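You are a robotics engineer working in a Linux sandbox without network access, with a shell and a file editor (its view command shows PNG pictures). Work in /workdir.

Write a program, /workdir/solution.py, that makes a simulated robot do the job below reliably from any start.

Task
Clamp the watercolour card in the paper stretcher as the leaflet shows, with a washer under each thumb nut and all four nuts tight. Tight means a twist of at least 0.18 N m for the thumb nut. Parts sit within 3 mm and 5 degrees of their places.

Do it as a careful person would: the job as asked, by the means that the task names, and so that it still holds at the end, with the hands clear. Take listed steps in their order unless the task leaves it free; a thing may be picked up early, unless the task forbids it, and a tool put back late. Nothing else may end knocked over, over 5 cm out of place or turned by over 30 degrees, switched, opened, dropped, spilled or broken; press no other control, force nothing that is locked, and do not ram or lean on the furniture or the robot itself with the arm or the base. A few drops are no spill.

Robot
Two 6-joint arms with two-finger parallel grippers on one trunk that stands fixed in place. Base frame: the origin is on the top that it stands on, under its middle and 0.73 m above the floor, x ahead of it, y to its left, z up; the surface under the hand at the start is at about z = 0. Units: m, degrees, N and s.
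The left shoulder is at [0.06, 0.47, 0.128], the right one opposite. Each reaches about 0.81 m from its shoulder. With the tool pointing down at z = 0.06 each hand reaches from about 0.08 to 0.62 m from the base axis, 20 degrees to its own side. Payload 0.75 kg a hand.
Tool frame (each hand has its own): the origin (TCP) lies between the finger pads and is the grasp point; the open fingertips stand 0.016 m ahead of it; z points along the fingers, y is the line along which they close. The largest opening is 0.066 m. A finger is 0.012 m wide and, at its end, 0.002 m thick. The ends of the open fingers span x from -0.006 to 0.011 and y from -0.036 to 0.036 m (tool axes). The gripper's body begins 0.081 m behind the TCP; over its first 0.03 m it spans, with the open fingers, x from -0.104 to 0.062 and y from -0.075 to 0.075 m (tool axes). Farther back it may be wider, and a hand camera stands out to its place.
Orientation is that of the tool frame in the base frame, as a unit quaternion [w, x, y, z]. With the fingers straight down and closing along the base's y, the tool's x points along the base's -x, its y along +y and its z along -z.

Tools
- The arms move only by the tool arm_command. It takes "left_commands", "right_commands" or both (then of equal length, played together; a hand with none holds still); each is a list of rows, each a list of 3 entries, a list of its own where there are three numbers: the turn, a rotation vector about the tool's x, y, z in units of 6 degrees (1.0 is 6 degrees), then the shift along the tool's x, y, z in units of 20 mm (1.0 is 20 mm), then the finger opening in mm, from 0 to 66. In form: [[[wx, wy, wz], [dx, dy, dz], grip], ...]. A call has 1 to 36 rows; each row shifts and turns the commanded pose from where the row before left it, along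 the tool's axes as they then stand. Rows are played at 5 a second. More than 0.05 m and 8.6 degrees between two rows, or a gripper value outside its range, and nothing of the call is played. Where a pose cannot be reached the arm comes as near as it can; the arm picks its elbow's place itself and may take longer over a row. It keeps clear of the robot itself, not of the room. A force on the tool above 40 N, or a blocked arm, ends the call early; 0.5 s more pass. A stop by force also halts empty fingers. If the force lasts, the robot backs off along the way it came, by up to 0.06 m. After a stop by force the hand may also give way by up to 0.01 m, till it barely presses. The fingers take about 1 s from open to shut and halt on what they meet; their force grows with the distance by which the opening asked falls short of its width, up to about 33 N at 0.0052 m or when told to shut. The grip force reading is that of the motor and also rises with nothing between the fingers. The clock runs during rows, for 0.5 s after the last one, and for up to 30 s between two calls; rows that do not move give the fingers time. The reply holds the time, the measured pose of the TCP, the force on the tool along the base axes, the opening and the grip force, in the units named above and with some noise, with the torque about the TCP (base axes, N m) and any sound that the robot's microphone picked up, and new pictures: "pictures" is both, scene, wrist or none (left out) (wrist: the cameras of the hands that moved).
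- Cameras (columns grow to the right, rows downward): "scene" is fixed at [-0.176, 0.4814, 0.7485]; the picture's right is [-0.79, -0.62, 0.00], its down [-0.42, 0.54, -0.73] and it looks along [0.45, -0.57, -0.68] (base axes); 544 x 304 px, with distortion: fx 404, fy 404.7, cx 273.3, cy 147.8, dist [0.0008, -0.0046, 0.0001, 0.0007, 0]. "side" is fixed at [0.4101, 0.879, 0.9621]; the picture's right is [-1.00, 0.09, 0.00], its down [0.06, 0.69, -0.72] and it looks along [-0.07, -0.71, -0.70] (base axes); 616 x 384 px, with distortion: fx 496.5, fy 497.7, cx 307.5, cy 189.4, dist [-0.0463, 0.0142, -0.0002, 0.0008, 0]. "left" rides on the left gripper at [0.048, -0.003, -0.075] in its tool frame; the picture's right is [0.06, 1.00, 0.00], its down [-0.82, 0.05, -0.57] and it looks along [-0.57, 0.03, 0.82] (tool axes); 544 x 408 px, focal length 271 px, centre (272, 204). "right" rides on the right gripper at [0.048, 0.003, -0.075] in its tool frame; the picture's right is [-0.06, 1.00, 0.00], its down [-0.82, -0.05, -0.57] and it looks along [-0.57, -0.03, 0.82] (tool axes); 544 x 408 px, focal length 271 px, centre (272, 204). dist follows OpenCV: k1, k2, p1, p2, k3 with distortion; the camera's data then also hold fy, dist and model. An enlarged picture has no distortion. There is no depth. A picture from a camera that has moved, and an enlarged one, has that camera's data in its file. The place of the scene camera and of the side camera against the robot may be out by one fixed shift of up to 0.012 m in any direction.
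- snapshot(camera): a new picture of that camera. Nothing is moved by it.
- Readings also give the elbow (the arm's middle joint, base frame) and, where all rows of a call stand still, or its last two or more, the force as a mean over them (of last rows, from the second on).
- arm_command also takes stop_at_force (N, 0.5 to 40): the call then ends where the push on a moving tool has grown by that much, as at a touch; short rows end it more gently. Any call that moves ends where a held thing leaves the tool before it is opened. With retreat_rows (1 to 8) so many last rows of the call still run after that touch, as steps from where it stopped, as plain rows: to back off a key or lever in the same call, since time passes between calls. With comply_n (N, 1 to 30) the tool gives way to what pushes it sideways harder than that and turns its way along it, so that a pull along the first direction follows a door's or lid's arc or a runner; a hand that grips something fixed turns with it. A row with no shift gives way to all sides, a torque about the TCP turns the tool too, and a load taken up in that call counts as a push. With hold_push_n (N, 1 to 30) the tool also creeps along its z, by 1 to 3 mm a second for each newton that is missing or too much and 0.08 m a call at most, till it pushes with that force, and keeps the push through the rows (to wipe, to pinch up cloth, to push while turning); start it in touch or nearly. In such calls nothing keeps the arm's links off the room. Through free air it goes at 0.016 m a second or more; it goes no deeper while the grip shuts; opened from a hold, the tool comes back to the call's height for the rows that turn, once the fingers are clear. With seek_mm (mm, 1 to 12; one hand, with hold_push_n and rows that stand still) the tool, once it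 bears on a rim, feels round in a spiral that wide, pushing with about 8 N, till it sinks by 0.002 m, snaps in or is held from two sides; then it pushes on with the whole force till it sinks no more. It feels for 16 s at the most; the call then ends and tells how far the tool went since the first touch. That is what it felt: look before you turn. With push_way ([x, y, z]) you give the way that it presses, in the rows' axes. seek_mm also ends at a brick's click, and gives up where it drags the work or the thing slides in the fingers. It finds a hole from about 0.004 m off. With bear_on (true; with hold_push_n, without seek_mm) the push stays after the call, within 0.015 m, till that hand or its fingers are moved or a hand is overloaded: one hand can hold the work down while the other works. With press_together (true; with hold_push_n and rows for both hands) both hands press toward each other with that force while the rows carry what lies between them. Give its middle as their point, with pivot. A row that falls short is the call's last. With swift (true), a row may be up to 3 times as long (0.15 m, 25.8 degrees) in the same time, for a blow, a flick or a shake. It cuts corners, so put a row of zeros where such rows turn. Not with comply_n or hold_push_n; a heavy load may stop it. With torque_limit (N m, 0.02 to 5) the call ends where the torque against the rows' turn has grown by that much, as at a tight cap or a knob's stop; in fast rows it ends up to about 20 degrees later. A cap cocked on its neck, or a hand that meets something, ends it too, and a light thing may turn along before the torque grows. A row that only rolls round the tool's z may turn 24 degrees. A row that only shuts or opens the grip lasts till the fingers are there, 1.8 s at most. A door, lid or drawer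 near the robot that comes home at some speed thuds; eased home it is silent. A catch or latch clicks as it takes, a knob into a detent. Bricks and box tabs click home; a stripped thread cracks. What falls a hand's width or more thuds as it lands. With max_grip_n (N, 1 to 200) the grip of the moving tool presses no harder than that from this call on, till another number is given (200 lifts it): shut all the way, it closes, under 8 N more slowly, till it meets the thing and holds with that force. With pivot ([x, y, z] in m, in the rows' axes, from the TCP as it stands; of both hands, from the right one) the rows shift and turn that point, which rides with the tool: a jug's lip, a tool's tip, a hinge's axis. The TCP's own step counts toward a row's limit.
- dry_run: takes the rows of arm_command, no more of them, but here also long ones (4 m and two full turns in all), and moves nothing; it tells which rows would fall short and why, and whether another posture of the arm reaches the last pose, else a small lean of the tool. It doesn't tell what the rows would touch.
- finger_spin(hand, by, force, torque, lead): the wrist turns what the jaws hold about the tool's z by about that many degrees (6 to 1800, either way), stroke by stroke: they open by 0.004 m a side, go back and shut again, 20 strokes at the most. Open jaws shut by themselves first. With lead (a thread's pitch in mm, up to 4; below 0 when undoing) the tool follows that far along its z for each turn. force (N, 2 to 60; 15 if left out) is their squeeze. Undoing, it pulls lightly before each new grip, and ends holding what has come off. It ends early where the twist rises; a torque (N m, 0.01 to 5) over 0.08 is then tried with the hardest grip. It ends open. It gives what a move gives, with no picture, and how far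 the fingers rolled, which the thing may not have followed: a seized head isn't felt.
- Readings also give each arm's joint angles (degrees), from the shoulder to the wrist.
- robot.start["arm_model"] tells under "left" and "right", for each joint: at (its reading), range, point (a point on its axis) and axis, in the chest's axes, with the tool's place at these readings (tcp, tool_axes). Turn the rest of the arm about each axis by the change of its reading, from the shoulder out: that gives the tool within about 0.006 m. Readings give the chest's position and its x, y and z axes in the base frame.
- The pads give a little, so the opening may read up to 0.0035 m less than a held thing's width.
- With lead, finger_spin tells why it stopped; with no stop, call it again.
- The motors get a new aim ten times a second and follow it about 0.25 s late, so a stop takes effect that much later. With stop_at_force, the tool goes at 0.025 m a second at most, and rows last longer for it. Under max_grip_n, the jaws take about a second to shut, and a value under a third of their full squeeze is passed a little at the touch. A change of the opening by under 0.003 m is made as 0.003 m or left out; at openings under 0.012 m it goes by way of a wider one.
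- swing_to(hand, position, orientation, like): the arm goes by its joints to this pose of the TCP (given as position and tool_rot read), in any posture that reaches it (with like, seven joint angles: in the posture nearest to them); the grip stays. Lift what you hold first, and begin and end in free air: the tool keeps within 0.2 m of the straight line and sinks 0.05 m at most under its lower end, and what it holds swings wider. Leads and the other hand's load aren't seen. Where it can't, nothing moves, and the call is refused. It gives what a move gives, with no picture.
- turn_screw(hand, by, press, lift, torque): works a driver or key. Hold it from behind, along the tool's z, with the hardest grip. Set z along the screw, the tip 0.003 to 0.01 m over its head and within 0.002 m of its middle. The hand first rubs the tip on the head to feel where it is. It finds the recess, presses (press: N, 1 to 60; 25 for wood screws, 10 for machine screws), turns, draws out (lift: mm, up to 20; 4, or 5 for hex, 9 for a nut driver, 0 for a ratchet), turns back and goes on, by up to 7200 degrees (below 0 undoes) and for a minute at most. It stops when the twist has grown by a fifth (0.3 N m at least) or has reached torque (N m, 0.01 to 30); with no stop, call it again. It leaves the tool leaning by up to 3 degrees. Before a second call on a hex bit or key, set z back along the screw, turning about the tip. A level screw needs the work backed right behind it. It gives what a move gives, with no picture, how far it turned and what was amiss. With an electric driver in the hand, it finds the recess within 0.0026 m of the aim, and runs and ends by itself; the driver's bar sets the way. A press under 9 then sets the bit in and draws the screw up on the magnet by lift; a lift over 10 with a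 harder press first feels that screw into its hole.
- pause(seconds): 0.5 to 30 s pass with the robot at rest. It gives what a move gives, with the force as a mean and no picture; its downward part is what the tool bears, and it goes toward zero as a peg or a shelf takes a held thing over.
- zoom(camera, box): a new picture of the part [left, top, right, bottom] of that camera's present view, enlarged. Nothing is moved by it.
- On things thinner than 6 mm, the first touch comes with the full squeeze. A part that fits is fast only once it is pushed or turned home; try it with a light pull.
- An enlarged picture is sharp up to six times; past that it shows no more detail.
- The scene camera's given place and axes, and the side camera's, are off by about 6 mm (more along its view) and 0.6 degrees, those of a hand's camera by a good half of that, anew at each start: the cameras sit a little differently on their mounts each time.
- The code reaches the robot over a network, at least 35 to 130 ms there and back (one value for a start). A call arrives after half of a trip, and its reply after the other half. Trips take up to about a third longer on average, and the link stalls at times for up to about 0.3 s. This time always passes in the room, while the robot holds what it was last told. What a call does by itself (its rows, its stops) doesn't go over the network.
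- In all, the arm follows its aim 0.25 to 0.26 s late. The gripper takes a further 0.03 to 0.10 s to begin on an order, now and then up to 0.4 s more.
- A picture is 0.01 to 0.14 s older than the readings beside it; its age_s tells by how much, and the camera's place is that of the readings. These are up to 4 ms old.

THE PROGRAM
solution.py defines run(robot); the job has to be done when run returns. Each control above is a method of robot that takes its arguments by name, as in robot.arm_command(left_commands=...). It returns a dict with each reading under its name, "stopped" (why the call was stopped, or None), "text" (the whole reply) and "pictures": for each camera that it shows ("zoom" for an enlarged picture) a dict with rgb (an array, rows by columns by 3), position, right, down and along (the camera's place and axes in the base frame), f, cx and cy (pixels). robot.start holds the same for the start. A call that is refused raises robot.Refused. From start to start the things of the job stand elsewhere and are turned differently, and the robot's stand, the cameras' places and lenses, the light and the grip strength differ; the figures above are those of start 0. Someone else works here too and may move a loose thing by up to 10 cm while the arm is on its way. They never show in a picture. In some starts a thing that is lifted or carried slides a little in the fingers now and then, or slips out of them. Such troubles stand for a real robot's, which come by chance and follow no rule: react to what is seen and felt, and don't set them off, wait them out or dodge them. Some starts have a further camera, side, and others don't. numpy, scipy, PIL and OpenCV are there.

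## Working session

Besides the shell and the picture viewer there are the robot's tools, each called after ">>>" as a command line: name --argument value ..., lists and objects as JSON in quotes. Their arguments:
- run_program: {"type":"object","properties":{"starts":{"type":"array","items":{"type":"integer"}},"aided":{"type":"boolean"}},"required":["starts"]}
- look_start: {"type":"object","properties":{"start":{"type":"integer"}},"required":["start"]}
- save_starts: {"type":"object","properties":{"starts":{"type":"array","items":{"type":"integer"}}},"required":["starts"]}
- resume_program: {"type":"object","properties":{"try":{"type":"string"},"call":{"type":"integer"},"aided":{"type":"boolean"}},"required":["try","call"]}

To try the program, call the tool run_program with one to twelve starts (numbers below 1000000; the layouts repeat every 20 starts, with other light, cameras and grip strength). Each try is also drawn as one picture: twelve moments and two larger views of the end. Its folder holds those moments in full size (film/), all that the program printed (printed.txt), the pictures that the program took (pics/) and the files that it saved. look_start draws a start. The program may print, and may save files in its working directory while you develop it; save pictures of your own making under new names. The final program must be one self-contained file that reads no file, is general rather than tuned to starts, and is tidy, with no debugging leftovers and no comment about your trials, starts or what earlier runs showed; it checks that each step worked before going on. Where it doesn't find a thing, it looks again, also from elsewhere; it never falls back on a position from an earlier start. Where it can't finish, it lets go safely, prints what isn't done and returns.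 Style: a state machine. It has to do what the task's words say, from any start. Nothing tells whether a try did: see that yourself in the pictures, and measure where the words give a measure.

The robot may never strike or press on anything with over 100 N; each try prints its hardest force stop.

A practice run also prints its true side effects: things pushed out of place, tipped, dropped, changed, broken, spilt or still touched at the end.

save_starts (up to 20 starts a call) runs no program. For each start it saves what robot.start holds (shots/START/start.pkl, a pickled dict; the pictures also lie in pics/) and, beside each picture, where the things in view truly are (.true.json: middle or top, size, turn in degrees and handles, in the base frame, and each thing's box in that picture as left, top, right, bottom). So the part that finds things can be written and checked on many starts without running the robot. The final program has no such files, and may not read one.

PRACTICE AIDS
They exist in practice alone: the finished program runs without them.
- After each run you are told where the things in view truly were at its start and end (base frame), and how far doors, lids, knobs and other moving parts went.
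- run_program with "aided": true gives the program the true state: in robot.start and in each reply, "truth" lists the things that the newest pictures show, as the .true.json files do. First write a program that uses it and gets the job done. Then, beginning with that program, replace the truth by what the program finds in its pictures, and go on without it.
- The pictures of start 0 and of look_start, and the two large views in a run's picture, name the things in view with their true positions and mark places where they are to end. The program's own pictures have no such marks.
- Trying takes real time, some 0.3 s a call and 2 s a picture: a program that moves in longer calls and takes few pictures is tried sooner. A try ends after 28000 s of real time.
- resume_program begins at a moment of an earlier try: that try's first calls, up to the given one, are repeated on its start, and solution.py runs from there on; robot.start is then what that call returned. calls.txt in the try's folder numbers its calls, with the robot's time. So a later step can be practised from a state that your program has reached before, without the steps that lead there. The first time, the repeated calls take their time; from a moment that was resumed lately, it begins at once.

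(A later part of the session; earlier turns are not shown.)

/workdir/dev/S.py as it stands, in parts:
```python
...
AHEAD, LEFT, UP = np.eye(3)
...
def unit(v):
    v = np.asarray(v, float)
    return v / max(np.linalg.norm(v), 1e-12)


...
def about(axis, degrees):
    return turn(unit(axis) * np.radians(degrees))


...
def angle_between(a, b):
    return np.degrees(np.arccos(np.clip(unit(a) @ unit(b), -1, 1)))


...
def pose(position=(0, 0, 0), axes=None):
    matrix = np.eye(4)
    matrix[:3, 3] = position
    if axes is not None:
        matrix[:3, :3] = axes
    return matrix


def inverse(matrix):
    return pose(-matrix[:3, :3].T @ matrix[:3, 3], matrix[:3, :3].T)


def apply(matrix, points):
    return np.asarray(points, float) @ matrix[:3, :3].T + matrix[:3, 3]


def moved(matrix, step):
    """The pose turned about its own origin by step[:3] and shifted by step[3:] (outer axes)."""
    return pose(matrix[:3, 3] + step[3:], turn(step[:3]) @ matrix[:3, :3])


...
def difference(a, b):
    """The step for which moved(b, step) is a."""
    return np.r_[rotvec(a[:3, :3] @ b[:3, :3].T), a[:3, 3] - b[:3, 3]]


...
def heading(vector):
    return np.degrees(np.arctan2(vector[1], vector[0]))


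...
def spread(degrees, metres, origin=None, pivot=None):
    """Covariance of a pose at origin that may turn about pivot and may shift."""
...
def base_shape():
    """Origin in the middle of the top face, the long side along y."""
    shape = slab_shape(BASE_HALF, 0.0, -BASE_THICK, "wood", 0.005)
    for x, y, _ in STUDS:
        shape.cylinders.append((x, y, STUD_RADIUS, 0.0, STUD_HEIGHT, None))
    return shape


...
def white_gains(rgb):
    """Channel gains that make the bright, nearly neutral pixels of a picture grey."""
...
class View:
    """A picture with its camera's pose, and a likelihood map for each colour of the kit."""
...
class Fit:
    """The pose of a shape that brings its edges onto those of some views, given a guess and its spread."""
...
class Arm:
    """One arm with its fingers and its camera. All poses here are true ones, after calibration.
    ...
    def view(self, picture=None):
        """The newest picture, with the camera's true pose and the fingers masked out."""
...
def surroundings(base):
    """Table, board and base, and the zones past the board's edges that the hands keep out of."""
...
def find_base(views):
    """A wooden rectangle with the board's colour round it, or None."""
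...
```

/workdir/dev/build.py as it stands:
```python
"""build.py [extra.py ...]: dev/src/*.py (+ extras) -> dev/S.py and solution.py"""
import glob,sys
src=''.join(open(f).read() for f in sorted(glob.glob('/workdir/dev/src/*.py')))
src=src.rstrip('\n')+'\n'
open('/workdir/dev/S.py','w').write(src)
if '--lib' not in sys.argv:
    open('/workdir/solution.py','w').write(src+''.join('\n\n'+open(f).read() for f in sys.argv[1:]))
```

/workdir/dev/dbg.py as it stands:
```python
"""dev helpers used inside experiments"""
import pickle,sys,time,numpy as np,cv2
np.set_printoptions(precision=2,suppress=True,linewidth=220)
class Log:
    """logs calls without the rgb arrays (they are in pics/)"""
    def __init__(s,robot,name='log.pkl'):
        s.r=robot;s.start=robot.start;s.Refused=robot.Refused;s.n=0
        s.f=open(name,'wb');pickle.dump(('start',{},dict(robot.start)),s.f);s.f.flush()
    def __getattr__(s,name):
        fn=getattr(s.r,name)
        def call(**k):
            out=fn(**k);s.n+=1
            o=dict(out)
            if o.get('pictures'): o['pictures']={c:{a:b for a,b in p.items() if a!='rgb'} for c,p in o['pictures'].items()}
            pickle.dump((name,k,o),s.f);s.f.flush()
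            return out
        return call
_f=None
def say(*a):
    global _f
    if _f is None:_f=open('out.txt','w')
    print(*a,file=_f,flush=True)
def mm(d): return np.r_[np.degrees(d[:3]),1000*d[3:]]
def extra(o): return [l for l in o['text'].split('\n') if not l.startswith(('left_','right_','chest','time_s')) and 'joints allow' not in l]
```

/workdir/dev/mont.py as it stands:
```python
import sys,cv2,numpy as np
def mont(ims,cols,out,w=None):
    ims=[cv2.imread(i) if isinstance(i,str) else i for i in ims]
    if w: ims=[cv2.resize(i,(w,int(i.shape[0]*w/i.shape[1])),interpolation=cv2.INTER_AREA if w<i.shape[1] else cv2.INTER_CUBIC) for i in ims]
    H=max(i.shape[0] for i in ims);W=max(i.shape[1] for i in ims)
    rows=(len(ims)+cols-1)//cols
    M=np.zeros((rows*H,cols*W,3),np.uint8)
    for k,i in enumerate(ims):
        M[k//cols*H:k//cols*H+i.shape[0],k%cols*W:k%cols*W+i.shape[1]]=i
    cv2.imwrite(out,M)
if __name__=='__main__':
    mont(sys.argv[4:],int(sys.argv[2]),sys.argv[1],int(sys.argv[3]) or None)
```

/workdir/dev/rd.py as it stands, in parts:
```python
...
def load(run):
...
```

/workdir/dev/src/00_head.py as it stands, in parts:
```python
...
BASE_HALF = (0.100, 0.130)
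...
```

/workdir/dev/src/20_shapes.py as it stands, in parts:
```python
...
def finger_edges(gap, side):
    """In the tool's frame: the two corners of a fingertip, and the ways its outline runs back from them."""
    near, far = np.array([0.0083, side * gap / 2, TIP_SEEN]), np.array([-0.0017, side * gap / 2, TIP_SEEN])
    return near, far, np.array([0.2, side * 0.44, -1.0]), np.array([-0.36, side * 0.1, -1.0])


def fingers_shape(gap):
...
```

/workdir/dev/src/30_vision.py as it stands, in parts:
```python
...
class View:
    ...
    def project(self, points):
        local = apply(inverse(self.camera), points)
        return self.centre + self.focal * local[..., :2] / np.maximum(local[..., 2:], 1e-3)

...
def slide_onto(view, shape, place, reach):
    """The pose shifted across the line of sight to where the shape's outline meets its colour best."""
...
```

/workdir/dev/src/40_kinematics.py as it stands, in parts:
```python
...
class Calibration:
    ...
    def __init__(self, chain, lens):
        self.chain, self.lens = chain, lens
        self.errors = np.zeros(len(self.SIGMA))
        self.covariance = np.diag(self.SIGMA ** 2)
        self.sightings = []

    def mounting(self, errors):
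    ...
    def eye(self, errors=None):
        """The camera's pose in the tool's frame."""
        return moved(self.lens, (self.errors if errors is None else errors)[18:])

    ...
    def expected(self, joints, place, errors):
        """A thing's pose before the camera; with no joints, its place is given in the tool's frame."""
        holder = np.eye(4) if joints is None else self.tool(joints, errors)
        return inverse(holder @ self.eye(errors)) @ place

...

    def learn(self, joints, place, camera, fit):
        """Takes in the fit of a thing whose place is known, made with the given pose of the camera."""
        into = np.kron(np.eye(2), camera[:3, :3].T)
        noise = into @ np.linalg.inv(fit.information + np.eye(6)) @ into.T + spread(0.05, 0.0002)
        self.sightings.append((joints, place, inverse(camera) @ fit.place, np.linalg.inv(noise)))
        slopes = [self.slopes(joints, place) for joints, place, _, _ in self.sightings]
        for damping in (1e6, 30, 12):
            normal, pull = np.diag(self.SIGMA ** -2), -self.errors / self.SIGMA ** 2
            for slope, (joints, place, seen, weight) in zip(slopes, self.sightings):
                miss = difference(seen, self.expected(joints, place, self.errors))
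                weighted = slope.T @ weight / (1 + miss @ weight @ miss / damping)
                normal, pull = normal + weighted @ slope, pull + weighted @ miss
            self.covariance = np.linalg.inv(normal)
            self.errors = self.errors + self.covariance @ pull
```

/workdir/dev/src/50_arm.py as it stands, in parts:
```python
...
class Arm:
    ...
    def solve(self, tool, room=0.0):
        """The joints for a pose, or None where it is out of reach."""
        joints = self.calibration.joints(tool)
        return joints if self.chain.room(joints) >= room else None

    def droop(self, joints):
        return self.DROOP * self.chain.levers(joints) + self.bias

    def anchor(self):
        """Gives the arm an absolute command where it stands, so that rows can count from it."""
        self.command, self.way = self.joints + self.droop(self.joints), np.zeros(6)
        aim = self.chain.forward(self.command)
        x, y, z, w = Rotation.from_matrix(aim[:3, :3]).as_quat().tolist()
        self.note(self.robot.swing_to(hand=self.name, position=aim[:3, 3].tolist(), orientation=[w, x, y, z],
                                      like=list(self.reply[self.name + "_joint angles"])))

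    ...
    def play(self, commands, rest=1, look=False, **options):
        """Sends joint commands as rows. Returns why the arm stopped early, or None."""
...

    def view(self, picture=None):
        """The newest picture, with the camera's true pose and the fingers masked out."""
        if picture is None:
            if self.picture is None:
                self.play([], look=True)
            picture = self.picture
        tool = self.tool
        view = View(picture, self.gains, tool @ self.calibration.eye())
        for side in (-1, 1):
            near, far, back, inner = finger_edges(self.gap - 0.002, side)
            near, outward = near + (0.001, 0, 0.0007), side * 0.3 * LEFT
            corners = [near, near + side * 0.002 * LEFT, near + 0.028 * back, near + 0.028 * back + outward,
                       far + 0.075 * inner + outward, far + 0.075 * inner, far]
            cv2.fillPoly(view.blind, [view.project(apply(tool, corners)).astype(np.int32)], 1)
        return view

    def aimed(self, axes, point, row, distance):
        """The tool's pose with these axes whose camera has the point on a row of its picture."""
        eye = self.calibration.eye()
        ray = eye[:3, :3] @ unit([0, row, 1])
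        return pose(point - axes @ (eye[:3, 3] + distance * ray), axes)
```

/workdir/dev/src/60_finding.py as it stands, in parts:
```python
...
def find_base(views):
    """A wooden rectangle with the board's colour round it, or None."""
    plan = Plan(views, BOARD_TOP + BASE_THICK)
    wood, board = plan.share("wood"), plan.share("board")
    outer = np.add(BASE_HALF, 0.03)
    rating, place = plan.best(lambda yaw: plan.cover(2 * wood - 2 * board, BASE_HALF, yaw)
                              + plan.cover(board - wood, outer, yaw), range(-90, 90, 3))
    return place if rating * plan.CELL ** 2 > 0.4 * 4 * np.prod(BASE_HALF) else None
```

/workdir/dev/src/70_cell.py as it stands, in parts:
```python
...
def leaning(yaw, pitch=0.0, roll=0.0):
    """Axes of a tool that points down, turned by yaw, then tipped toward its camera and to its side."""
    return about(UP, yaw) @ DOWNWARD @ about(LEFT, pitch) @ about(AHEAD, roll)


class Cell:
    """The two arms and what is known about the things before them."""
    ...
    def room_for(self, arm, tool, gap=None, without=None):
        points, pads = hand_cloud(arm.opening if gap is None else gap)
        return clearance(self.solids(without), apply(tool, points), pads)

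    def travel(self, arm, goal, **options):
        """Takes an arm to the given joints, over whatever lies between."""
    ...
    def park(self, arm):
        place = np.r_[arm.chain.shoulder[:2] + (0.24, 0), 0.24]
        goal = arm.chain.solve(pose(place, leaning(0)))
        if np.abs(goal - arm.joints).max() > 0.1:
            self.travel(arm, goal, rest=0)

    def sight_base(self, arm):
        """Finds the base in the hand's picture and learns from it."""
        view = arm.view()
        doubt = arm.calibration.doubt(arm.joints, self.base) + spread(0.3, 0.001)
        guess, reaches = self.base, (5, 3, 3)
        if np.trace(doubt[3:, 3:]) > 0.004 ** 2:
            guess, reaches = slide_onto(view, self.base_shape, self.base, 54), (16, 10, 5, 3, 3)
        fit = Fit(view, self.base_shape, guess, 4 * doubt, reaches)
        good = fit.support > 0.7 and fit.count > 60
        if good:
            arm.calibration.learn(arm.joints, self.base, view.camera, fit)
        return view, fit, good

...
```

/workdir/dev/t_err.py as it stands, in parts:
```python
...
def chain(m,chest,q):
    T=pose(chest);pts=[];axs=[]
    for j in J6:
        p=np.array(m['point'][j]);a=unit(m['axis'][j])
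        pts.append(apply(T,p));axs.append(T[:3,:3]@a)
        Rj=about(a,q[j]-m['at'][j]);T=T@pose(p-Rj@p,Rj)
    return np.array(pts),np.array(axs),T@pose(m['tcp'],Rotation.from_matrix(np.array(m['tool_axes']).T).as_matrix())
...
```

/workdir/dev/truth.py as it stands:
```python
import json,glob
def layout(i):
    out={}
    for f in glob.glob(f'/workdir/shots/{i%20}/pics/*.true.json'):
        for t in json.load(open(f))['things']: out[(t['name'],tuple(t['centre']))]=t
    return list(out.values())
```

```bash
cd /workdir; cat > dev/t_base2.py <<'EOF'
import sys,pickle,time; sys.path.insert(0,'/workdir/dev')
from S import *; from truth import layout
np.set_printoptions(precision=1,suppress=True,linewidth=200)
class R: pass
base=base_shape()
for i in range(20):
    st=pickle.load(open(f'/workdir/shots/{i}/start.pkl','rb'));r=R();r.start=st
    T=pose([[t for t in layout(i) if t['name']=='stretcher base'][0]['centre'][k] for k in range(2)]+[0.032])
    arms=[Arm(r,'left'),Arm(r,'right')]
    fixed=[View(st['pictures'][c],white_gains(st['pictures'][c]['rgb'])) for c in('scene','side') if c in st['pictures']]
    t=time.time()
    out=[]
    for vs in (fixed,fixed+[a.view() for a in arms]):
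        b=find_base(vs)
        if b is None: out.append(None);continue
        f=max((Fit([v],base,moved(b,np.r_[0,0,np.radians(y),0,0,0]),spread([.01,.01,4],[.015,.015,.0005]),(12,8,5,3)) for v in fixed for y in (-5,0,5)),key=lambda f:f.support*f.count)
        d=difference(b,T);e=difference(f.place,T)
        out.append('%s -> %s %.2f %d'%(np.r_[np.degrees(d[2]),1000*d[3:5]],np.r_[np.degrees(e[2]),1000*e[3:5]],f.support,f.count))
    print(i,len(fixed),out,round(time.time()-t,1))
EOF
python3 dev/t_base2.py
```

```text
0 2 ['[0. 0. 4.] -> [-0.1  8.1 -5.6] 0.91 283', '[ 0.  0. -5.] -> [-0.1  8.1 -5.6] 0.91 283'] 1.6
1 2 ['[ -6. -18.  15.] -> [-0.2  3.  -2.9] 0.93 283', '[ -6. -21.   9.] -> [-0.1  3.  -2.9] 0.93 283'] 1.6
2 2 ['[0. 0. 4.] -> [-0.5 -4.1  2. ] 0.85 286', '[ 0.  6. -2.] -> [-0.5 -4.1  2. ] 0.85 286'] 1.6
3 2 ['[  0.  -6. -11.] -> [ -0.1  11.7 -13.4] 0.95 284', '[-6.  0. -2.] -> [ -0.2  11.6 -13.5] 0.95 284'] 1.5
4 2 ['[ 0.  3. 11.] -> [-0.5 11.2 -9.5] 0.91 283', '[ 0. 12. -1.] -> [-0.5 11.4 -9.7] 0.91 283'] 1.5
5 2 ['[ 0. -3. -6.] -> [ -0.1   6.4 -10.2] 0.91 283', '[  0.  -3. -12.] -> [ -0.1   6.4 -10.2] 0.91 283'] 1.5
6 2 ['[ 0. -9.  4.] -> [-0.1  2.4  1.2] 0.95 284', '[ 0. -9.  4.] -> [-0.1  2.4  1.2] 0.95 284'] 1.6
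7 2 ['[ 0. -6.  4.] -> [ 0.2 -5.9  3.2] 0.74 244', '[0. 0. 4.] -> [ 0.2 -5.9  3.2] 0.74 244'] 1.5
8 2 ['[ 0. -3.  1.] -> [ 0.1 -5.5 -9.1] 0.79 284', '[ 0. -3.  1.] -> [ 0.1 -5.5 -9.1] 0.79 284'] 1.5
9 2 ['[ 0. -3.  3.] -> [-0.5 -7.9 -1. ] 0.85 283', '[0. 0. 0.] -> [-0.5 -7.9 -1. ] 0.85 283'] 1.5
10 2 ['[  3. -12.  -5.] -> [ 0.1 23.  -5.9] 0.88 284', '[-3. -6. -5.] -> [ 0.1 23.  -5.9] 0.88 284'] 1.5
11 2 ['[ -3. -12.   6.] -> [-0.1 -4.4 -3. ] 0.89 284', '[-3. -9. 12.] -> [-0.1 -4.4 -3. ] 0.89 284'] 1.5Traceback (most recent call last):
  File "/workdir/dev/t_base2.py", line 8, in <module>
    T=pose([[t for t in layout(i) if t['name']=='stretcher base'][0]['centre'][k] for k in range(2)]+[0.032])
            ~~~~~~~~~~~~~~~~~~~~~~~~~~~~~~~~~~~~~~~~~~~~~~~~~~~~~^^^
IndexError: list index out of range
```

```bash
cd /workdir; python3 - <<'EOF'
import pickle,numpy as np
for i in range(20):
    st=pickle.load(open(f'/workdir/shots/{i}/start.pkl','rb'))
    print(i,st['left_position'],st['right_position'],list(st['pictures']),np.round(st['pictures']['scene']['position'],2), st['chest position'])
EOF
python3 dev/mont.py dev/m.png 2 600 shots/12/pics/000_{scene,side,left,right}.png
```

```text
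0 [0.3604, 0.2114, 0.2291] [0.3309, -0.1205, 0.2533] ['scene', 'right', 'left', 'side'] [-0.18  0.48  0.75] [-0.0002, -0.0001, 0.1278]
1 [0.3403, 0.0936, 0.228] [0.3792, -0.2545, 0.2296] ['scene', 'right', 'left', 'side'] [-0.22  0.37  0.9 ] [-0.0002, -0.0001, 0.128]
2 [0.3015, 0.1851, 0.2919] [0.3185, -0.1509, 0.2289] ['scene', 'right', 'left', 'side'] [-0.02 -0.22  1.05] [0.0, 0.0002, 0.128]
3 [0.3027, 0.1827, 0.2527] [0.2865, -0.0233, 0.2272] ['scene', 'right', 'left', 'side'] [ 0.12 -0.1   1.09] [-0.0, -0.0, 0.1281]
4 [0.3162, 0.1587, 0.2643] [0.3366, -0.1031, 0.2277] ['scene', 'right', 'left', 'side'] [-0.1   0.46  0.73] [-0.0001, -0.0, 0.1278]
5 [0.3195, 0.1508, 0.2555] [0.3145, -0.1616, 0.2784] ['scene', 'right', 'left', 'side'] [ 0.08 -0.27  1.11] [0.0, -0.0002, 0.1281]
6 [0.3172, 0.1564, 0.2288] [0.3407, -0.087, 0.2276] ['scene', 'right', 'left', 'side'] [-0.12 -0.14  1.08] [-0.0, -0.0, 0.1278]
7 [0.3218, 0.2681, 0.2891] [0.2838, -0.0453, 0.2674] ['scene', 'right', 'left', 'side'] [ 0.03 -0.05  1.11] [0.0001, -0.0002, 0.128]
8 [0.4211, 0.3592, 0.2295] [0.2852, -0.027, 0.2273] ['scene', 'right', 'left', 'side'] [-0.03  0.49  0.89] [0.0001, -0.0001, 0.1279]
9 [0.3234, 0.1426, 0.229] [0.3259, -0.1344, 0.2285] ['scene', 'right', 'left', 'side'] [ 0.03 -0.21  1.1 ] [-0.0002, 0.0, 0.128]
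10 [0.2928, 0.1991, 0.2751] [0.2841, -0.0424, 0.2621] ['scene', 'right', 'left', 'side'] [ 0.17 -0.14  1.16] [0.0, -0.0, 0.1279]
11 [0.3124, 0.1652, 0.2296] [0.327, -0.1303, 0.2286] ['scene', 'right', 'left', 'side'] [0.5  0.72 0.46] [-0.0001, 0.0001, 0.128]
12 [0.3117, 0.2804, 0.3092] [0.3944, -0.4697, 0.2019] ['scene', 'right', 'left', 'side'] [ 0.05 -0.05  1.09] [0.0001, 0.0002, 0.1279]
13 [0.3178, 0.1551, 0.2758] [0.347, -0.0543, 0.2269] ['scene', 'right', 'left', 'side'] [-0.11 -0.17  1.05] [-0.0001, 0.0001, 0.128]
14 [0.3279, 0.2591, 0.2295] [0.3439, -0.0731, 0.2272] ['scene', 'right', 'left', 'side'] [ 0.07 -0.16  1.1 ] [-0.0, -0.0001, 0.128]
15 [0.3418, 0.2406, 0.2632] [0.3337, -0.1115, 0.2283] ['scene', 'right', 'left', 'side'] [-0.05  0.    1.07] [-0.0001, -0.0002, 0.128]
16 [0.3018, 0.185, 0.261] [0.3504, -0.0369, 0.2269] ['scene', 'right', 'left', 'side'] [0.16 0.78 0.42] [-0.0, 0.0001, 0.1279]
17 [0.2829, 0.2139, 0.3203] [0.3353, -0.1049, 0.228] ['scene', 'right', 'left', 'side'] [ 0.14 -0.14  1.13] [-0.0002, 0.0, 0.128]
18 [0.2703, 0.2297, 0.3118] [0.3461, -0.0585, 0.2274] ['scene', 'right', 'left', 'side'] [ 0.   -0.1   1.12] [0.0001, 0.0001, 0.128]
19 [0.3605, 0.2121, 0.2291] [0.2833, -0.0469, 0.2613] ['scene', 'right', 'left', 'side'] [0.55 0.86 0.94] [0.0, -0.0002, 0.128]
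```

View /workdir/dev/m.png

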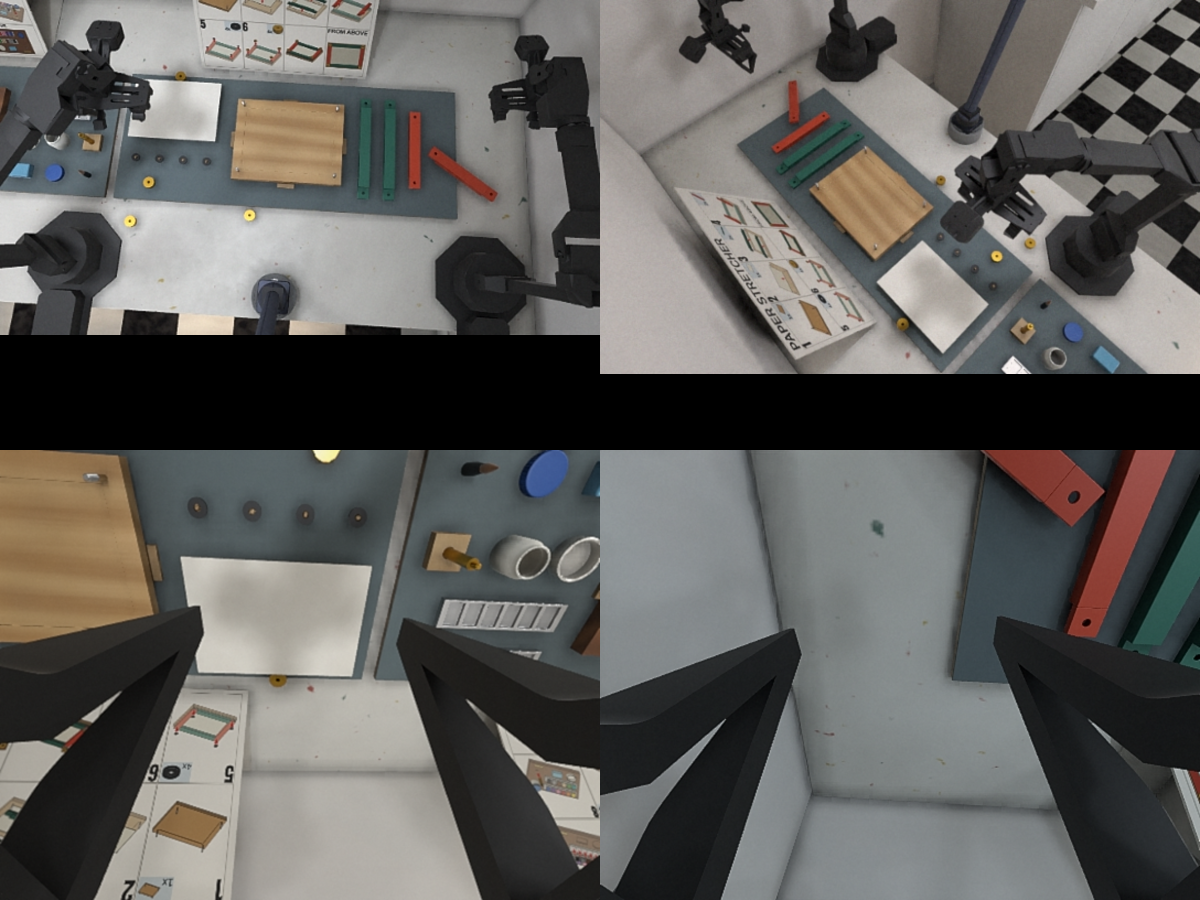

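```bash
cd /workdir; python3 - <<'EOF'
import pickle,numpy as np,sys
sys.path.insert(0,'dev')
from truth import layout
for i in range(20):
    st=pickle.load(open(f'/workdir/shots/{i}/start.pkl','rb'))
    print(i,st['left_joint angles'],st['right_joint angles'],len(layout(i)),[t['name'][:6] for t in layout(i)].count('thumb '))
for t in layout(12): print(t['name'],t['centre'],t['yaw'],t['tilt'])
print(pickle.load(open(f'/workdir/shots/12/start.pkl','rb'))['arm_model']['left'])
EOF
```

```text
0 [40.7, 8.0, 0.0, 79.7, 0.0, 93.5, 40.4] [52.2, 18.8, 0.0, 59.6, 0.0, 102.9, 51.7] 16 4
1 [53.3, 24.3, 0.0, 55.9, 0.0, 101.0, 52.9] [34.0, 5.8, 0.0, 82.5, 0.1, 92.9, 33.7] 16 4
2 [49.7, 5.1, 0.0, 71.4, 0.0, 104.7, 49.4] [51.0, 10.9, 0.0, 75.8, 0.0, 94.5, 50.5] 16 4
3 [49.7, 4.3, 0.0, 80.0, 0.1, 96.9, 49.5] [63.1, 34.2, 0.0, 39.5, 0.1, 107.7, 62.6] 16 4
4 [50.5, 10.2, 0.0, 70.0, 0.0, 101.1, 50.3] [53.0, 22.0, 0.0, 59.7, -0.1, 99.7, 52.5] 16 4
5 [50.9, 11.6, 0.0, 69.7, 0.0, 99.9, 50.5] [50.5, 10.2, 0.0, 67.2, 0.1, 103.9, 50.1] 16 4
6 [50.7, 9.9, 0.0, 77.2, 0.0, 94.2, 50.3] [53.7, 26.0, 0.0, 53.4, 0.1, 102.1, 53.2] 16 4
7 [37.6, -3.7, 0.0, 82.6, 0.0, 102.3, 37.5] [62.2, 31.5, 0.0, 36.1, 0.1, 113.8, 61.7] 16 4
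8 [17.1, 4.4, 0.0, 84.4, -0.1, 92.5, 16.9] [63.0, 32.7, 0.0, 42.1, 0.1, 106.6, 62.4] 16 4
9 [51.2, 13.0, 0.0, 72.9, 0.1, 95.4, 50.8] [51.6, 14.7, 0.0, 70.5, 0.0, 96.1, 51.2] 16 4
10 [49.4, 1.0, 0.0, 79.8, 0.0, 100.3, 49.1] [62.3, 31.7, 0.0, 36.7, 0.1, 112.9, 61.8] 16 4
11 [50.3, 7.9, 0.0, 79.8, 0.2, 93.5, 50.0] [51.8, 15.5, 0.0, 69.3, 0.1, 96.4, 51.3] 16 4
12 [36.9, -5.9, 0.0, 81.1, 0.2, 105.8, 36.7] [0.0, -3.7, 0.0, 99.4, 0.0, 85.5, 0.2] 16 4
13 [50.7, 11.5, 0.0, 65.9, 0.0, 103.8, 50.3] [55.4, 35.9, 0.0, 36.5, 0.0, 109.0, 54.8] 16 4
14 [38.1, -2.7, 0.0, 93.0, 0.0, 91.0, 37.9] [54.4, 29.8, 0.0, 47.1, 0.1, 104.5, 53.9] 16 4
15 [39.1, 1.9, 0.0, 81.0, 0.1, 98.3, 38.9] [52.6, 19.8, 0.0, 62.9, 0.1, 98.5, 51.9] 16 4
16 [49.7, 4.0, 0.0, 78.8, 0.0, 98.4, 49.4] [56.2, 45.8, 0.0, 18.1, 0.0, 117.4, 55.7] 16 4
17 [49.0, -0.4, 0.0, 72.6, 0.0, 109.0, 48.9] [53.0, 21.4, 0.0, 60.6, 0.2, 99.4, 52.4] 16 4
18 [48.8, -4.9, 0.0, 79.5, 0.1, 106.5, 48.6] [55.1, 34.2, 0.0, 39.4, 0.1, 107.7, 54.5] 16 4
19 [40.6, 8.0, 0.0, 79.8, 0.0, 93.5, 40.4] [62.2, 29.9, 0.0, 40.1, 0.1, 111.3, 61.6] 16 4
watercolour card [0.42, 0.272, 0.041] -90.0 0
long clamp bar [0.36, -0.193, 0.02] 0.0 0
short clamp bar [0.36, -0.313, 0.02] 0.0 0
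long clamp bar [0.36, -0.253, 0.02] 0.0 0
short clamp bar [0.307, -0.428, 0.018] 58.0 9
washer [0.3, 0.357, 0.022] -90.0 0
washer [0.3, 0.3, 0.022] -90.0 0
washer [0.3, 0.243, 0.022] -90.0 0
washer [0.3, 0.186, 0.022] -90.0 0
thumb nut [0.24, 0.316, 0.02] -74.0 0
thumb nut [0.178, 0.072, 0.008] 30.0 0
thumb nut [0.147, 0.351, 0.008] 162.0 0
thumb nut [0.513, 0.274, 0.02] -2.0 0
brush handle [0.33, 0.467, 0.053] -90.0 0
brush head [0.25, 0.467, 0.041] -90.0 0
water pot [0.33, 0.547, 0.036] -90.0 0
{'at': [36.93, -5.88, 0.0, 81.12, 0.16, 105.77, 36.72], 'range': [[-175.0, 175.0], [-104.0, 70.0], [0.0, 0.0], [2.0, 178.0], [-175.0, 175.0], [-105.0, 126.0], [-175.0, 175.0]], 'point': [[0.06, 0.47, -0.048], [0.06, 0.47, 0.0], [0.06, 0.47, 0.0], [0.0828, 0.4529, 0.3046], [0.2374, 0.3367, 0.3555], [0.3147, 0.2786, 0.381], [0.3131, 0.2795, 0.2763]], 'axis': [[0.0, 0.0, -1.0], [0.6008, 0.7994, 0.0], [0.0, 0.0, 0.0], [0.6008, 0.7994, 0.0], [-0.773, 0.581, -0.2548], [0.6014, 0.799, -0.0028], [0.0157, -0.0084, 0.9998]], 'slides': [False, False, False, False, False, False, False], 'tcp': [0.3116, 0.2803, 0.1813], 'tool_axes': [[-0.9999, 0.0034, 0.0149], [0.0035, 1.0, 0.0083], [-0.0149, 0.0084, -0.9999]]}
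```

```bash
cd /workdir; cat > dev/truth.py <<'EOF'
import json,glob,os,re
def layout(i):
    out={}
    for f in glob.glob(f'/workdir/shots/{i%20}/pics/*.true.json'):
        for t in json.load(open(f))['things']: out[(t['name'],tuple(t['centre']))]=t
    return list(out.values())
def yb(i): return round([t for t in layout(i) if t['name']=='watercolour card'][0]['centre'][1]-0.28,4)
def start_number(): return int(re.search(r'start(\d+)',os.getcwd()).group(1))
EOF
python3 - <<'EOF'
def sub(path, old, new):
    s=open(path).read()
    assert s.count(old)==1,(path,old,s.count(old))
    open(path,'w').write(s.replace(old,new))
s=open('dev/src/40_kinematics.py').read()
i=s.index('    def learn(')
s=s[:i]+'''    def sighting(self, joints, place, camera, fit):
        """The fit of a thing whose place is known, as seen from the camera, with its weight."""
        into = np.kron(np.eye(2), camera[:3, :3].T)
        noise = into @ np.linalg.inv(fit.information + np.eye(6)) @ into.T + spread(0.05, 0.0002)
        return joints, place, inverse(camera) @ fit.place, np.linalg.inv(noise)

    def learn(self, sightings):
        """Solves for the errors; sightings that disagree with the rest count less."""
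        slopes = [self.slopes(joints, place) for joints, place, _, _ in sightings]
        for damping in (1e6, 100, 30, 12):
            normal, pull = np.diag(self.SIGMA ** -2), -self.errors / self.SIGMA ** 2
            for slope, (joints, place, seen, weight) in zip(slopes, sightings):
                miss = difference(seen, self.expected(joints, place, self.errors))
                weighted = slope.T @ weight / (1 + miss @ weight @ miss / damping)
                normal, pull = normal + weighted @ slope, pull + weighted @ miss
            self.covariance = np.linalg.inv(normal)
            self.errors = self.errors + self.covariance @ pull

    def miss(self, sighting):
        """How far a sighting is from what is expected, in standard deviations."""
        joints, place, seen, weight = sighting
        miss = difference(seen, self.expected(joints, place, self.errors))
        return np.sqrt(miss @ weight @ miss / 6)


'''
s=s.replace("        self.sightings = []\n","")
open('dev/src/40_kinematics.py','w').write(s)

s=open('dev/src/50_arm.py').read()
i=s.index('    def view(');j=s.index('    def aimed(')
s=s[:i]+'''    def shot(self):
        """The newest picture with the joints and the opening that go with it."""
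        if self.picture is None:
            self.play([], look=True)
        return self.picture, self.joints, self.gap

    def view(self, shot=None):
        """A picture with the camera's true pose and the fingers masked out."""
        picture, joints, gap = shot or self.shot()
        tool = self.calibration.tool(joints)
        view = View(picture, self.gains, tool @ self.calibration.eye())
        for side in (-1, 1):
            near, far, back, inner = finger_edges(gap - 0.002, side)
            near, outward = near + (0.001, 0, 0.0007), side * 0.3 * LEFT
            corners = [near, near + side * 0.002 * LEFT, near + 0.028 * back, near + 0.028 * back + outward,
                       far + 0.075 * inner + outward, far + 0.075 * inner, far]
            cv2.fillPoly(view.blind, [view.project(apply(tool, corners)).astype(np.int32)], 1)
        return view

'''+s[j:]
open('dev/src/50_arm.py','w').write(s)

s=open('dev/src/70_cell.py').read()
i=s.index('    def sight_base(')
s=s[:i]+'''    def viewpoints(self, arm, point, distance, sight=-UP):
        """Joints from which the hand's camera sees a point, those that look along the sight first."""
        found = []
        for yaw, pitch in product(range(-180, 180, 20), (-35, -20, -5, 15, 35)):
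            tool = arm.aimed(leaning(yaw, pitch), point, -0.35, distance)
            joints = arm.solve(tool, 3)
            if joints is not None:
                ray = point - apply(tool, arm.calibration.eye()[:3, 3])
                found.append((angle_between(ray, sight) + 0.15 * arm.effort(joints), joints, tool))
        return (joints for _, joints, tool in sorted(found, key=lambda item: item[0])
                if self.room_for(arm, tool) > 0.02)

    def look(self, arm, point, distance, sight=-UP):
        """A view of a point from about that far and that way, or None if the arm cannot get one."""
        for joints in self.viewpoints(arm, point, distance, sight):
            self.travel(arm, joints, look=True)
            return arm.view()
        return None

    def sight_base(self, arm, shot):
        """The base in a hand's picture as a sighting, or None."""
        view, calibration = arm.view(shot), arm.calibration
        doubt = calibration.doubt(shot[1], self.base) + spread(0.3, 0.001)
        fit = Fit([view], self.base_shape, self.base, 4 * doubt, (5, 3, 3))
        if fit.support < 0.9 or np.trace(doubt[3:, 3:]) > 0.004 ** 2:
            steps = np.random.default_rng(0).multivariate_normal(np.zeros(6), doubt, 8)
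            guesses = [slide_onto(view, self.base_shape, moved(self.base, step), 54) for step in steps]
            fits = [Fit([view], self.base_shape, guess, 4 * doubt, (16, 10, 5, 3, 3)) for guess in guesses]
            fit = max(fits + [fit], key=lambda fit: (fit.support - 0.5) * np.sqrt(fit.count))
        if fit.support > 0.75 and fit.count > 60:
            return calibration.sighting(shot[1], self.base, view.camera, fit)
        return None

    def sight_fingers(self, arm, shot):
        view = View(shot[0], arm.gains, arm.calibration.eye())
        fit = Fit([view], fingers_shape(shot[2]), np.eye(4), spread(1, 0.004), (16, 8, 4, 3))
        return arm.calibration.sighting(None, np.eye(4), view.camera, fit) if fit.support > 0.6 else None

    def calibration_postures(self, arm, count):
        """Postures that look at the base and differ as much as they can, a plain one first."""
        postures = []
        for yaw, pitch, roll, distance in product(range(0, 360, 20), (-25, -5, 15), (-20, 0, 20), (0.23, 0.29)):
            tool = arm.aimed(leaning(yaw, pitch, roll), self.base[:3, 3], -0.3, distance)
            joints = arm.solve(tool, 5)
            if joints is not None and self.room_for(arm, tool) > 0.045:
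                postures.append(joints)
        chosen = [next(self.viewpoints(arm, self.base[:3, 3], 0.34))]
        while len(chosen) < count:
            apart = np.linalg.norm((np.array(postures)[:, None] - chosen) * (3, 2, 2, 1.5, 1.5, 0.7), axis=2)
            chosen.append(postures[apart.min(1).argmax()])
        return chosen[:1] + sorted(chosen[1:], key=lambda joints: joints[5])

    def calibrate(self, arm):
        """Looks at the base from many postures. Returns the shots, or None if they do not agree."""
        shots, sightings = [], []
        for joints in self.calibration_postures(arm, 10):
            self.travel(arm, joints, look=True, rest=2)
            shots.append(arm.shot())
            sightings += filter(None, [self.sight_base(arm, shots[-1])])
            arm.calibration.learn(sightings)
        for _ in range(2):
            bases = list(filter(None, (self.sight_base(arm, shot) for shot in shots)))
            fingers = list(filter(None, (self.sight_fingers(arm, shot) for shot in shots[::3])))
            arm.sightings = bases + fingers
            arm.calibration.learn(arm.sightings)
        agreed = sum(arm.calibration.miss(sighting) < 3 for sighting in bases)
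        return shots if agreed >= 7 and fingers else None


'''
open('dev/src/70_cell.py','w').write(s)
sub('dev/src/50_arm.py','''    def droop(self''','''    def effort(self, joints):
        """How far it is to these joints, in degrees of the slowest one."""
        return np.degrees(np.abs((joints - self.joints) * self.STRIDE[0] / self.STRIDE).max())

    def droop(self''')
sub('dev/src/60_finding.py','''    return place if rating * plan.CELL ** 2 > 0.4 * 4 * np.prod(BASE_HALF) else None
''','''    if rating * plan.CELL ** 2 < 0.4 * 4 * np.prod(BASE_HALF):
        return None
    shape, doubt = base_shape(), spread([0.01, 0.01, 4], [0.015, 0.015, 0.0001])
    fits = [Fit([view], shape, place @ pose(axes=about(UP, yaw)), doubt, (12, 8, 5, 3))
            for view in views for yaw in (-5, 0, 5)]
    fit = max(fits, key=lambda fit: (fit.support - 0.4) * fit.count)
    if fit.support < 0.6:
        return place
    return pose(np.r_[fit.place[:2, 3], place[2, 3]], about(UP, heading(fit.place[:3, 0])))
''')
EOF
cat > dev/x4.py <<'EOF'
import sys; sys.path.insert(0,'/workdir/dev')
from dbg import *
import truth
def run(robot):
    robot=Log(robot);K=truth.start_number();t0=time.time()
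    cell=Cell(robot);st=robot.start
    fixed=[View(st['pictures'][c],white_gains(st['pictures'][c]['rgb'])) for c in('scene','side') if c in st['pictures']]
    cell.base=find_base(fixed+[a.view() for a in cell.arms]);cell.fixed=surroundings(cell.base)
    W=cell.base@inverse(pose([0.36,truth.yb(K),0.032]))
    say('base',cell.base[:3,3]*1000,heading(cell.base[:3,0]))
    for a in cell.arms:
        a.anchor();cell.park(a)
    data=[]
    for a in cell.arms:
        shots=cell.calibrate(a)
        say(a.name,shots is not None,np.array([a.calibration.miss(s) for s in a.sightings]),time.time()-t0)
        say('errors',np.degrees(a.calibration.errors[:12]),mm(a.calibration.errors[12:18]),mm(a.calibration.errors[18:]))
        for s in shots or []: data.append(('cal',a.name,s,None))
        s=a.chain.side
        for dx,dy in ((-0.15,0.08),(-0.15,0.36),(0,0.33),(0.12,0.3),(0.12,0.08)):
            v=cell.look(a,apply(cell.base,[dx,s*dy,-0.015]),0.3)
            if v is not None: data.append(('survey',a.name,a.shot(),None))
        for t in truth.layout(K):
            p=apply(W,t['centre'])
            if t['name'] in('thumb nut','long clamp bar','short clamp bar','washer','watercolour card') and p[1]*s>0:
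                if t['name']=='washer' and not 0.2<t['centre'][1]-truth.yb(K)<0.26: continue
                d={'thumb nut':0.14,'washer':0.14}.get(t['name'],0.24)
                v=cell.look(a,p,d,unit(np.r_[0.5*unit((p-a.chain.shoulder)[:2]),-1]))
                if v is None: say('no view',t['name'],t['centre']);continue
                data.append((t['name'],a.name,a.shot(),t))
                if t['name']=='thumb nut':
                    r=p-v.camera[:3,3];r=about(UP,90)@r;r[2]=-np.hypot(*r[:2])*1.2
                    v=cell.look(a,p,d,r)
                    if v is not None: data.append((t['name'],a.name,a.shot(),t))
        cell.park(a)
    say('time',time.time()-t0,a.reply['time_s'])
    pickle.dump(dict(data=data,W=W,base=cell.base,K=K,cal={a.name:a.calibration.errors for a in cell.arms},start=st),open('data.pkl','wb'))
EOF
python3 dev/build.py dev/x4.py
```

```text
(no output)
```

>>> run_program --starts '[1,11,15,16]'

```text
start 1: the program ran to its end; ended at 191 s after 51 calls; force stops 0; side effects: none; picture: runs/012_start1/film.png
truly, at the start (base frame, m): watercolour card middle [0.42, 0.172, 0.041], turned -90.0 degrees; long clamp bar middle [0.36, -0.293, 0.02], turned 0.0 degrees; short clamp bar middle [0.314, -0.395, 0.02], turned -170.0 degrees; long clamp bar middle [0.422, -0.532, 0.014], turned 179.0 degrees; short clamp bar middle [0.36, -0.473, 0.02], turned 0.0 degrees; washer middle [0.3, 0.257, 0.022], turned -90.0 degrees; washer middle [0.3, 0.2, 0.022], turned -90.0 degrees; washer middle [0.3, 0.143, 0.022], turned -90.0 degrees; washer middle [0.3, 0.086, 0.022], turned -90.0 degrees; thumb nut middle [0.154, 0.093, 0.008], turned 13.0 degrees; thumb nut middle [0.184, 0.128, 0.012], turned -91.0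 degrees; thumb nut middle [0.156, 0.247, 0.008], turned 20.0 degrees; thumb nut middle [0.186, -0.199, 0.012], turned -80.0 degrees; stretcher base middle [0.36, -0.108, 0.041], turned -90.0 degrees; stretcher parts board middle [0.36, -0.108, 0.02], turned -90.0 degrees; stretcher leaflet middle [0.649, -0.132, 0.133], turned -90.0 degrees
truly, at the end (base frame, m): watercolour card middle [0.42, 0.172, 0.041], turned -90.0 degrees; long clamp bar middle [0.36, -0.293, 0.02], turned 0.0 degrees; short clamp bar middle [0.314, -0.395, 0.02], turned -170.0 degrees; long clamp bar middle [0.422, -0.532, 0.014], turned 179.0 degrees; short clamp bar middle [0.36, -0.473, 0.02], turned 0.0 degrees; washer middle [0.3, 0.257, 0.022], turned -90.0 degrees; washer middle [0.3, 0.2, 0.022], turned -90.0 degrees; washer middle [0.3, 0.143, 0.022], turned -90.0 degrees; washer middle [0.3, 0.086, 0.022], turned -90.0 degrees; thumb nut middle [0.154, 0.093, 0.008], turned 13.0 degrees; thumb nut middle [0.184, 0.128, 0.012], turned -91.0 degrees; thumb nut middle [0.156, 0.247, 0.008], turned 20.0 degrees; thumb nut middle [0.186, -0.199, 0.012], turned -80.0 degrees; water pot middle [0.33, 0.447, 0.036], turned -90.0 degrees; brush handle middle [0.33, 0.367, 0.053], turned -90.0 degrees; water pot lid middle [0.25, 0.447, 0.018], turned -90.0 degrees

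start 11: the program ran to its end; ended at 182 s after 52 calls; force stops 0; side effects: none; picture: runs/012_start11/film.png
truly, at the start (base frame, m): watercolour card middle [0.42, 0.172, 0.041], turned -90.0 degrees; long clamp bar middle [0.18, -0.152, 0.01], turned 93.0 degrees; short clamp bar middle [0.36, -0.413, 0.02], turned 0.0 degrees; long clamp bar middle [0.36, -0.353, 0.02], turned 0.0 degrees; short clamp bar middle [0.384, -0.543, 0.014], turned 170.0 degrees; washer middle [0.3, 0.257, 0.022], turned -90.0 degrees; washer middle [0.3, 0.2, 0.022], turned -90.0 degrees; washer middle [0.3, 0.143, 0.022], turned -90.0 degrees; washer middle [0.3, 0.086, 0.022], turned -90.0 degrees; thumb nut middle [0.185, 0.259, 0.012], turned -86.0 degrees; thumb nut middle [0.189, 0.177, 0.01], turned 71.0 degrees; thumb nut middle [0.504, -0.03, 0.02], turned -74.0 degrees; thumb nut middle [0.232, 0.056, 0.02], turned 135.0 degrees; stretcher base middle [0.36, -0.108, 0.041], turned -90.0 degrees; stretcher parts board middle [0.36, -0.108, 0.02], turned -90.0 degrees; brush handle middle [0.33, 0.367, 0.053], turned -90.0 degrees
truly, at the end (base frame, m): watercolour card middle [0.42, 0.172, 0.041], turned -90.0 degrees; long clamp bar middle [0.18, -0.152, 0.01], turned 93.0 degrees; short clamp bar middle [0.36, -0.413, 0.02], turned 0.0 degrees; long clamp bar middle [0.36, -0.353, 0.02], turned 0.0 degrees; short clamp bar middle [0.384, -0.543, 0.014], turned 170.0 degrees; washer middle [0.3, 0.257, 0.022], turned -90.0 degrees; washer middle [0.3, 0.2, 0.022], turned -90.0 degrees; washer middle [0.3, 0.143, 0.022], turned -90.0 degrees; washer middle [0.3, 0.086, 0.022], turned -90.0 degrees; thumb nut middle [0.185, 0.259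, 0.012], turned -86.0 degrees; thumb nut middle [0.189, 0.177, 0.01], turned 71.0 degrees; thumb nut middle [0.504, -0.03, 0.02], turned -74.0 degrees; thumb nut middle [0.232, 0.056, 0.02], turned 135.0 degrees; brush handle middle [0.33, 0.367, 0.053], turned -90.0 degrees; blotting block middle [0.25, 0.527, 0.023], turned -90.0 degrees; mixing dish middle [0.33, 0.527, 0.021], turned -90.0 degrees

start 15: the program ran to its end; ended at 176 s after 51 calls; force stops 0; side effects: none; picture: runs/012_start15/film.png
truly, at the start (base frame, m): watercolour card middle [0.42, 0.222, 0.041], turned -90.0 degrees; long clamp bar middle [0.409, -0.489, 0.015], turned -171.0 degrees; short clamp bar middle [0.339, -0.38, 0.02], turned -180.0 degrees; long clamp bar middle [0.296, -0.301, 0.02], turned -2.0 degrees; short clamp bar middle [0.36, -0.423, 0.02], turned 0.0 degrees; washer middle [0.3, 0.307, 0.022], turned -90.0 degrees; washer middle [0.3, 0.25, 0.022], turned -90.0 degrees; washer middle [0.3, 0.193, 0.022], turned -90.0 degrees; washer middle [0.3, 0.136, 0.022], turned -90.0 degrees; thumb nut middle [0.493, 0.1, 0.02], turned -65.0 degrees; thumb nut middle [0.159, 0.241, 0.008], turned 177.0 degrees; thumb nut middle [0.184, 0.06, 0.008], turned 80.0 degrees; thumb nut middle [0.162, 0.175, 0.008], turned -144.0 degrees; stretcher base middle [0.36, -0.058, 0.041], turned -90.0 degrees; stretcher parts board middle [0.36, -0.058, 0.02], turned -90.0 degrees; brush handle middle [0.33, 0.417, 0.053], turned -90.0 degrees
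truly, at the end (base frame, m): watercolour card middle [0.42, 0.222, 0.041], turned -90.0 degrees; long clamp bar middle [0.409, -0.489, 0.015], turned -171.0 degrees; short clamp bar middle [0.339, -0.38, 0.02], turned -180.0 degrees; long clamp bar middle [0.296, -0.301, 0.02], turned -2.0 degrees; short clamp bar middle [0.36, -0.423, 0.02], turned 0.0 degrees; washer middle [0.3, 0.307, 0.022], turned -90.0 degrees; washer middle [0.3, 0.25, 0.022], turned -90.0 degrees; washer middle [0.3, 0.193, 0.022], turned -90.0 degrees; washer middle [0.3, 0.136, 0.022], turned -90.0 degrees; thumb nut middle [0.493, 0.1, 0.02], turned -65.0 degrees; thumb nut middle [0.159, 0.241, 0.008], turned 177.0 degrees; thumb nut middle [0.184, 0.06, 0.008], turned 80.0 degrees; thumb nut middle [0.162, 0.175, 0.008], turned -144.0 degrees; brush handle middle [0.33, 0.417, 0.053], turned -90.0 degrees; water pot middle [0.33, 0.497, 0.036], turned -90.0 degrees; brush head middle [0.25, 0.417, 0.041], turned -90.0 degrees

start 16: the program ran to its end; ended at 185 s after 51 calls; force stops 0; side effects: none; picture: runs/012_start16/film.png
truly, at the start (base frame, m): watercolour card middle [0.42, 0.222, 0.041], turned -90.0 degrees; long clamp bar middle [0.36, -0.243, 0.02], turned 0.0 degrees; short clamp bar middle [0.36, -0.363, 0.02], turned 0.0 degrees; long clamp bar middle [0.36, -0.303, 0.02], turned 0.0 degrees; short clamp bar middle [0.331, -0.5, 0.008], turned 173.0 degrees; washer middle [0.3, 0.307, 0.022], turned -90.0 degrees; washer middle [0.3, 0.25, 0.022], turned -90.0 degrees; washer middle [0.3, 0.193, 0.022], turned -90.0 degrees; washer middle [0.3, 0.136, 0.022], turned -90.0 degrees; thumb nut middle [0.242, 0.206, 0.02], turned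 29.0 degrees; thumb nut middle [0.163, -0.054, 0.008], turned 54.0 degrees; thumb nut middle [0.187, -0.106, 0.01], turned -149.0 degrees; thumb nut middle [0.212, 0.092, 0.02], turned -77.0 degrees; stretcher base middle [0.36, -0.058, 0.041], turned -90.0 degrees; stretcher parts board middle [0.36, -0.058, 0.02], turned -90.0 degrees; brush handle middle [0.33, 0.417, 0.053], turned -90.0 degrees
truly, at the end (base frame, m): watercolour card middle [0.42, 0.222, 0.041], turned -90.0 degrees; long clamp bar middle [0.36, -0.243, 0.02], turned 0.0 degrees; short clamp bar middle [0.36, -0.363, 0.02], turned 0.0 degrees; long clamp bar middle [0.36, -0.303, 0.02], turned 0.0 degrees; short clamp bar middle [0.331, -0.5, 0.008], turned 173.0 degrees; washer middle [0.3, 0.307, 0.022], turned -90.0 degrees; washer middle [0.3, 0.25, 0.022], turned -90.0 degrees; washer middle [0.3, 0.193, 0.022], turned -90.0 degrees; washer middle [0.3, 0.136, 0.022], turned -90.0 degrees; thumb nut middle [0.242, 0.206, 0.02], turned 29.0 degrees; thumb nut middle [0.163, -0.054, 0.008], turned 54.0 degrees; thumb nut middle [0.187, -0.106, 0.01], turned -149.0 degrees; thumb nut middle [0.212, 0.092, 0.02], turned -77.0 degrees; brush handle middle [0.33, 0.417, 0.053], turned -90.0 degrees; water pot middle [0.33, 0.497, 0.036], turned -90.0 degrees; brush head middle [0.25, 0.417, 0.041], turned -90.0 degrees
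```

```bash
cd /workdir; for k in 1 11 15 16; do cat runs/012_start$k/out.txt | grep -v errors; done
```

```text
base [ 362.59 -111.84   32.  ] -0.1543096103147902
left False [ 0.67 35.96  0.26  0.42  0.45  0.38  0.66] 27.784959077835083
right True [0.17 0.46 0.39 0.85 0.31 0.34 0.37 0.34 0.96 0.44 0.33 0.45 0.35 0.52] 73.49573135375977
time 92.75200009346008 190.6
base [ 355.67 -111.05   32.  ] -0.09445044187787097
left True [0.28 0.52 2.49 0.37 0.7  0.52 1.04 0.65 0.63 0.77 0.64 0.61 0.63 0.77] 22.06517791748047
right True [0.52 0.43 0.73 0.95 0.98 0.68 0.56 0.45 0.58 0.71 0.42 0.4  0.5  0.54] 67.02629780769348
time 85.71720743179321 182.4
base [358.34 -46.85  32.  ] 0.06163293170893299
left True [0.34 0.42 1.76 0.82 0.64 0.9  0.42 0.42 0.69 0.54 0.4  0.39 0.19 0.36] 25.215723037719727
right True [0.48 0.66 0.59 0.24 0.48 0.2  0.34 0.49 0.63 0.4  0.31 0.29 0.27 0.29] 70.79497337341309
time 84.17049789428711 175.5
base [355.42 -84.17  32.  ] 0.23708765797431697
left True [0.51 1.47 0.58 0.9  0.44 0.54 0.33 0.39 0.26 0.78 0.52 0.55 0.49 0.72] 22.311145067214966
right True [0.5  0.77 0.38 0.65 0.46 0.71 0.43 1.06 0.4  0.22 0.77 0.78 0.79 0.7 ] 63.004579305648804
time 86.05038142204285 184.8
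```

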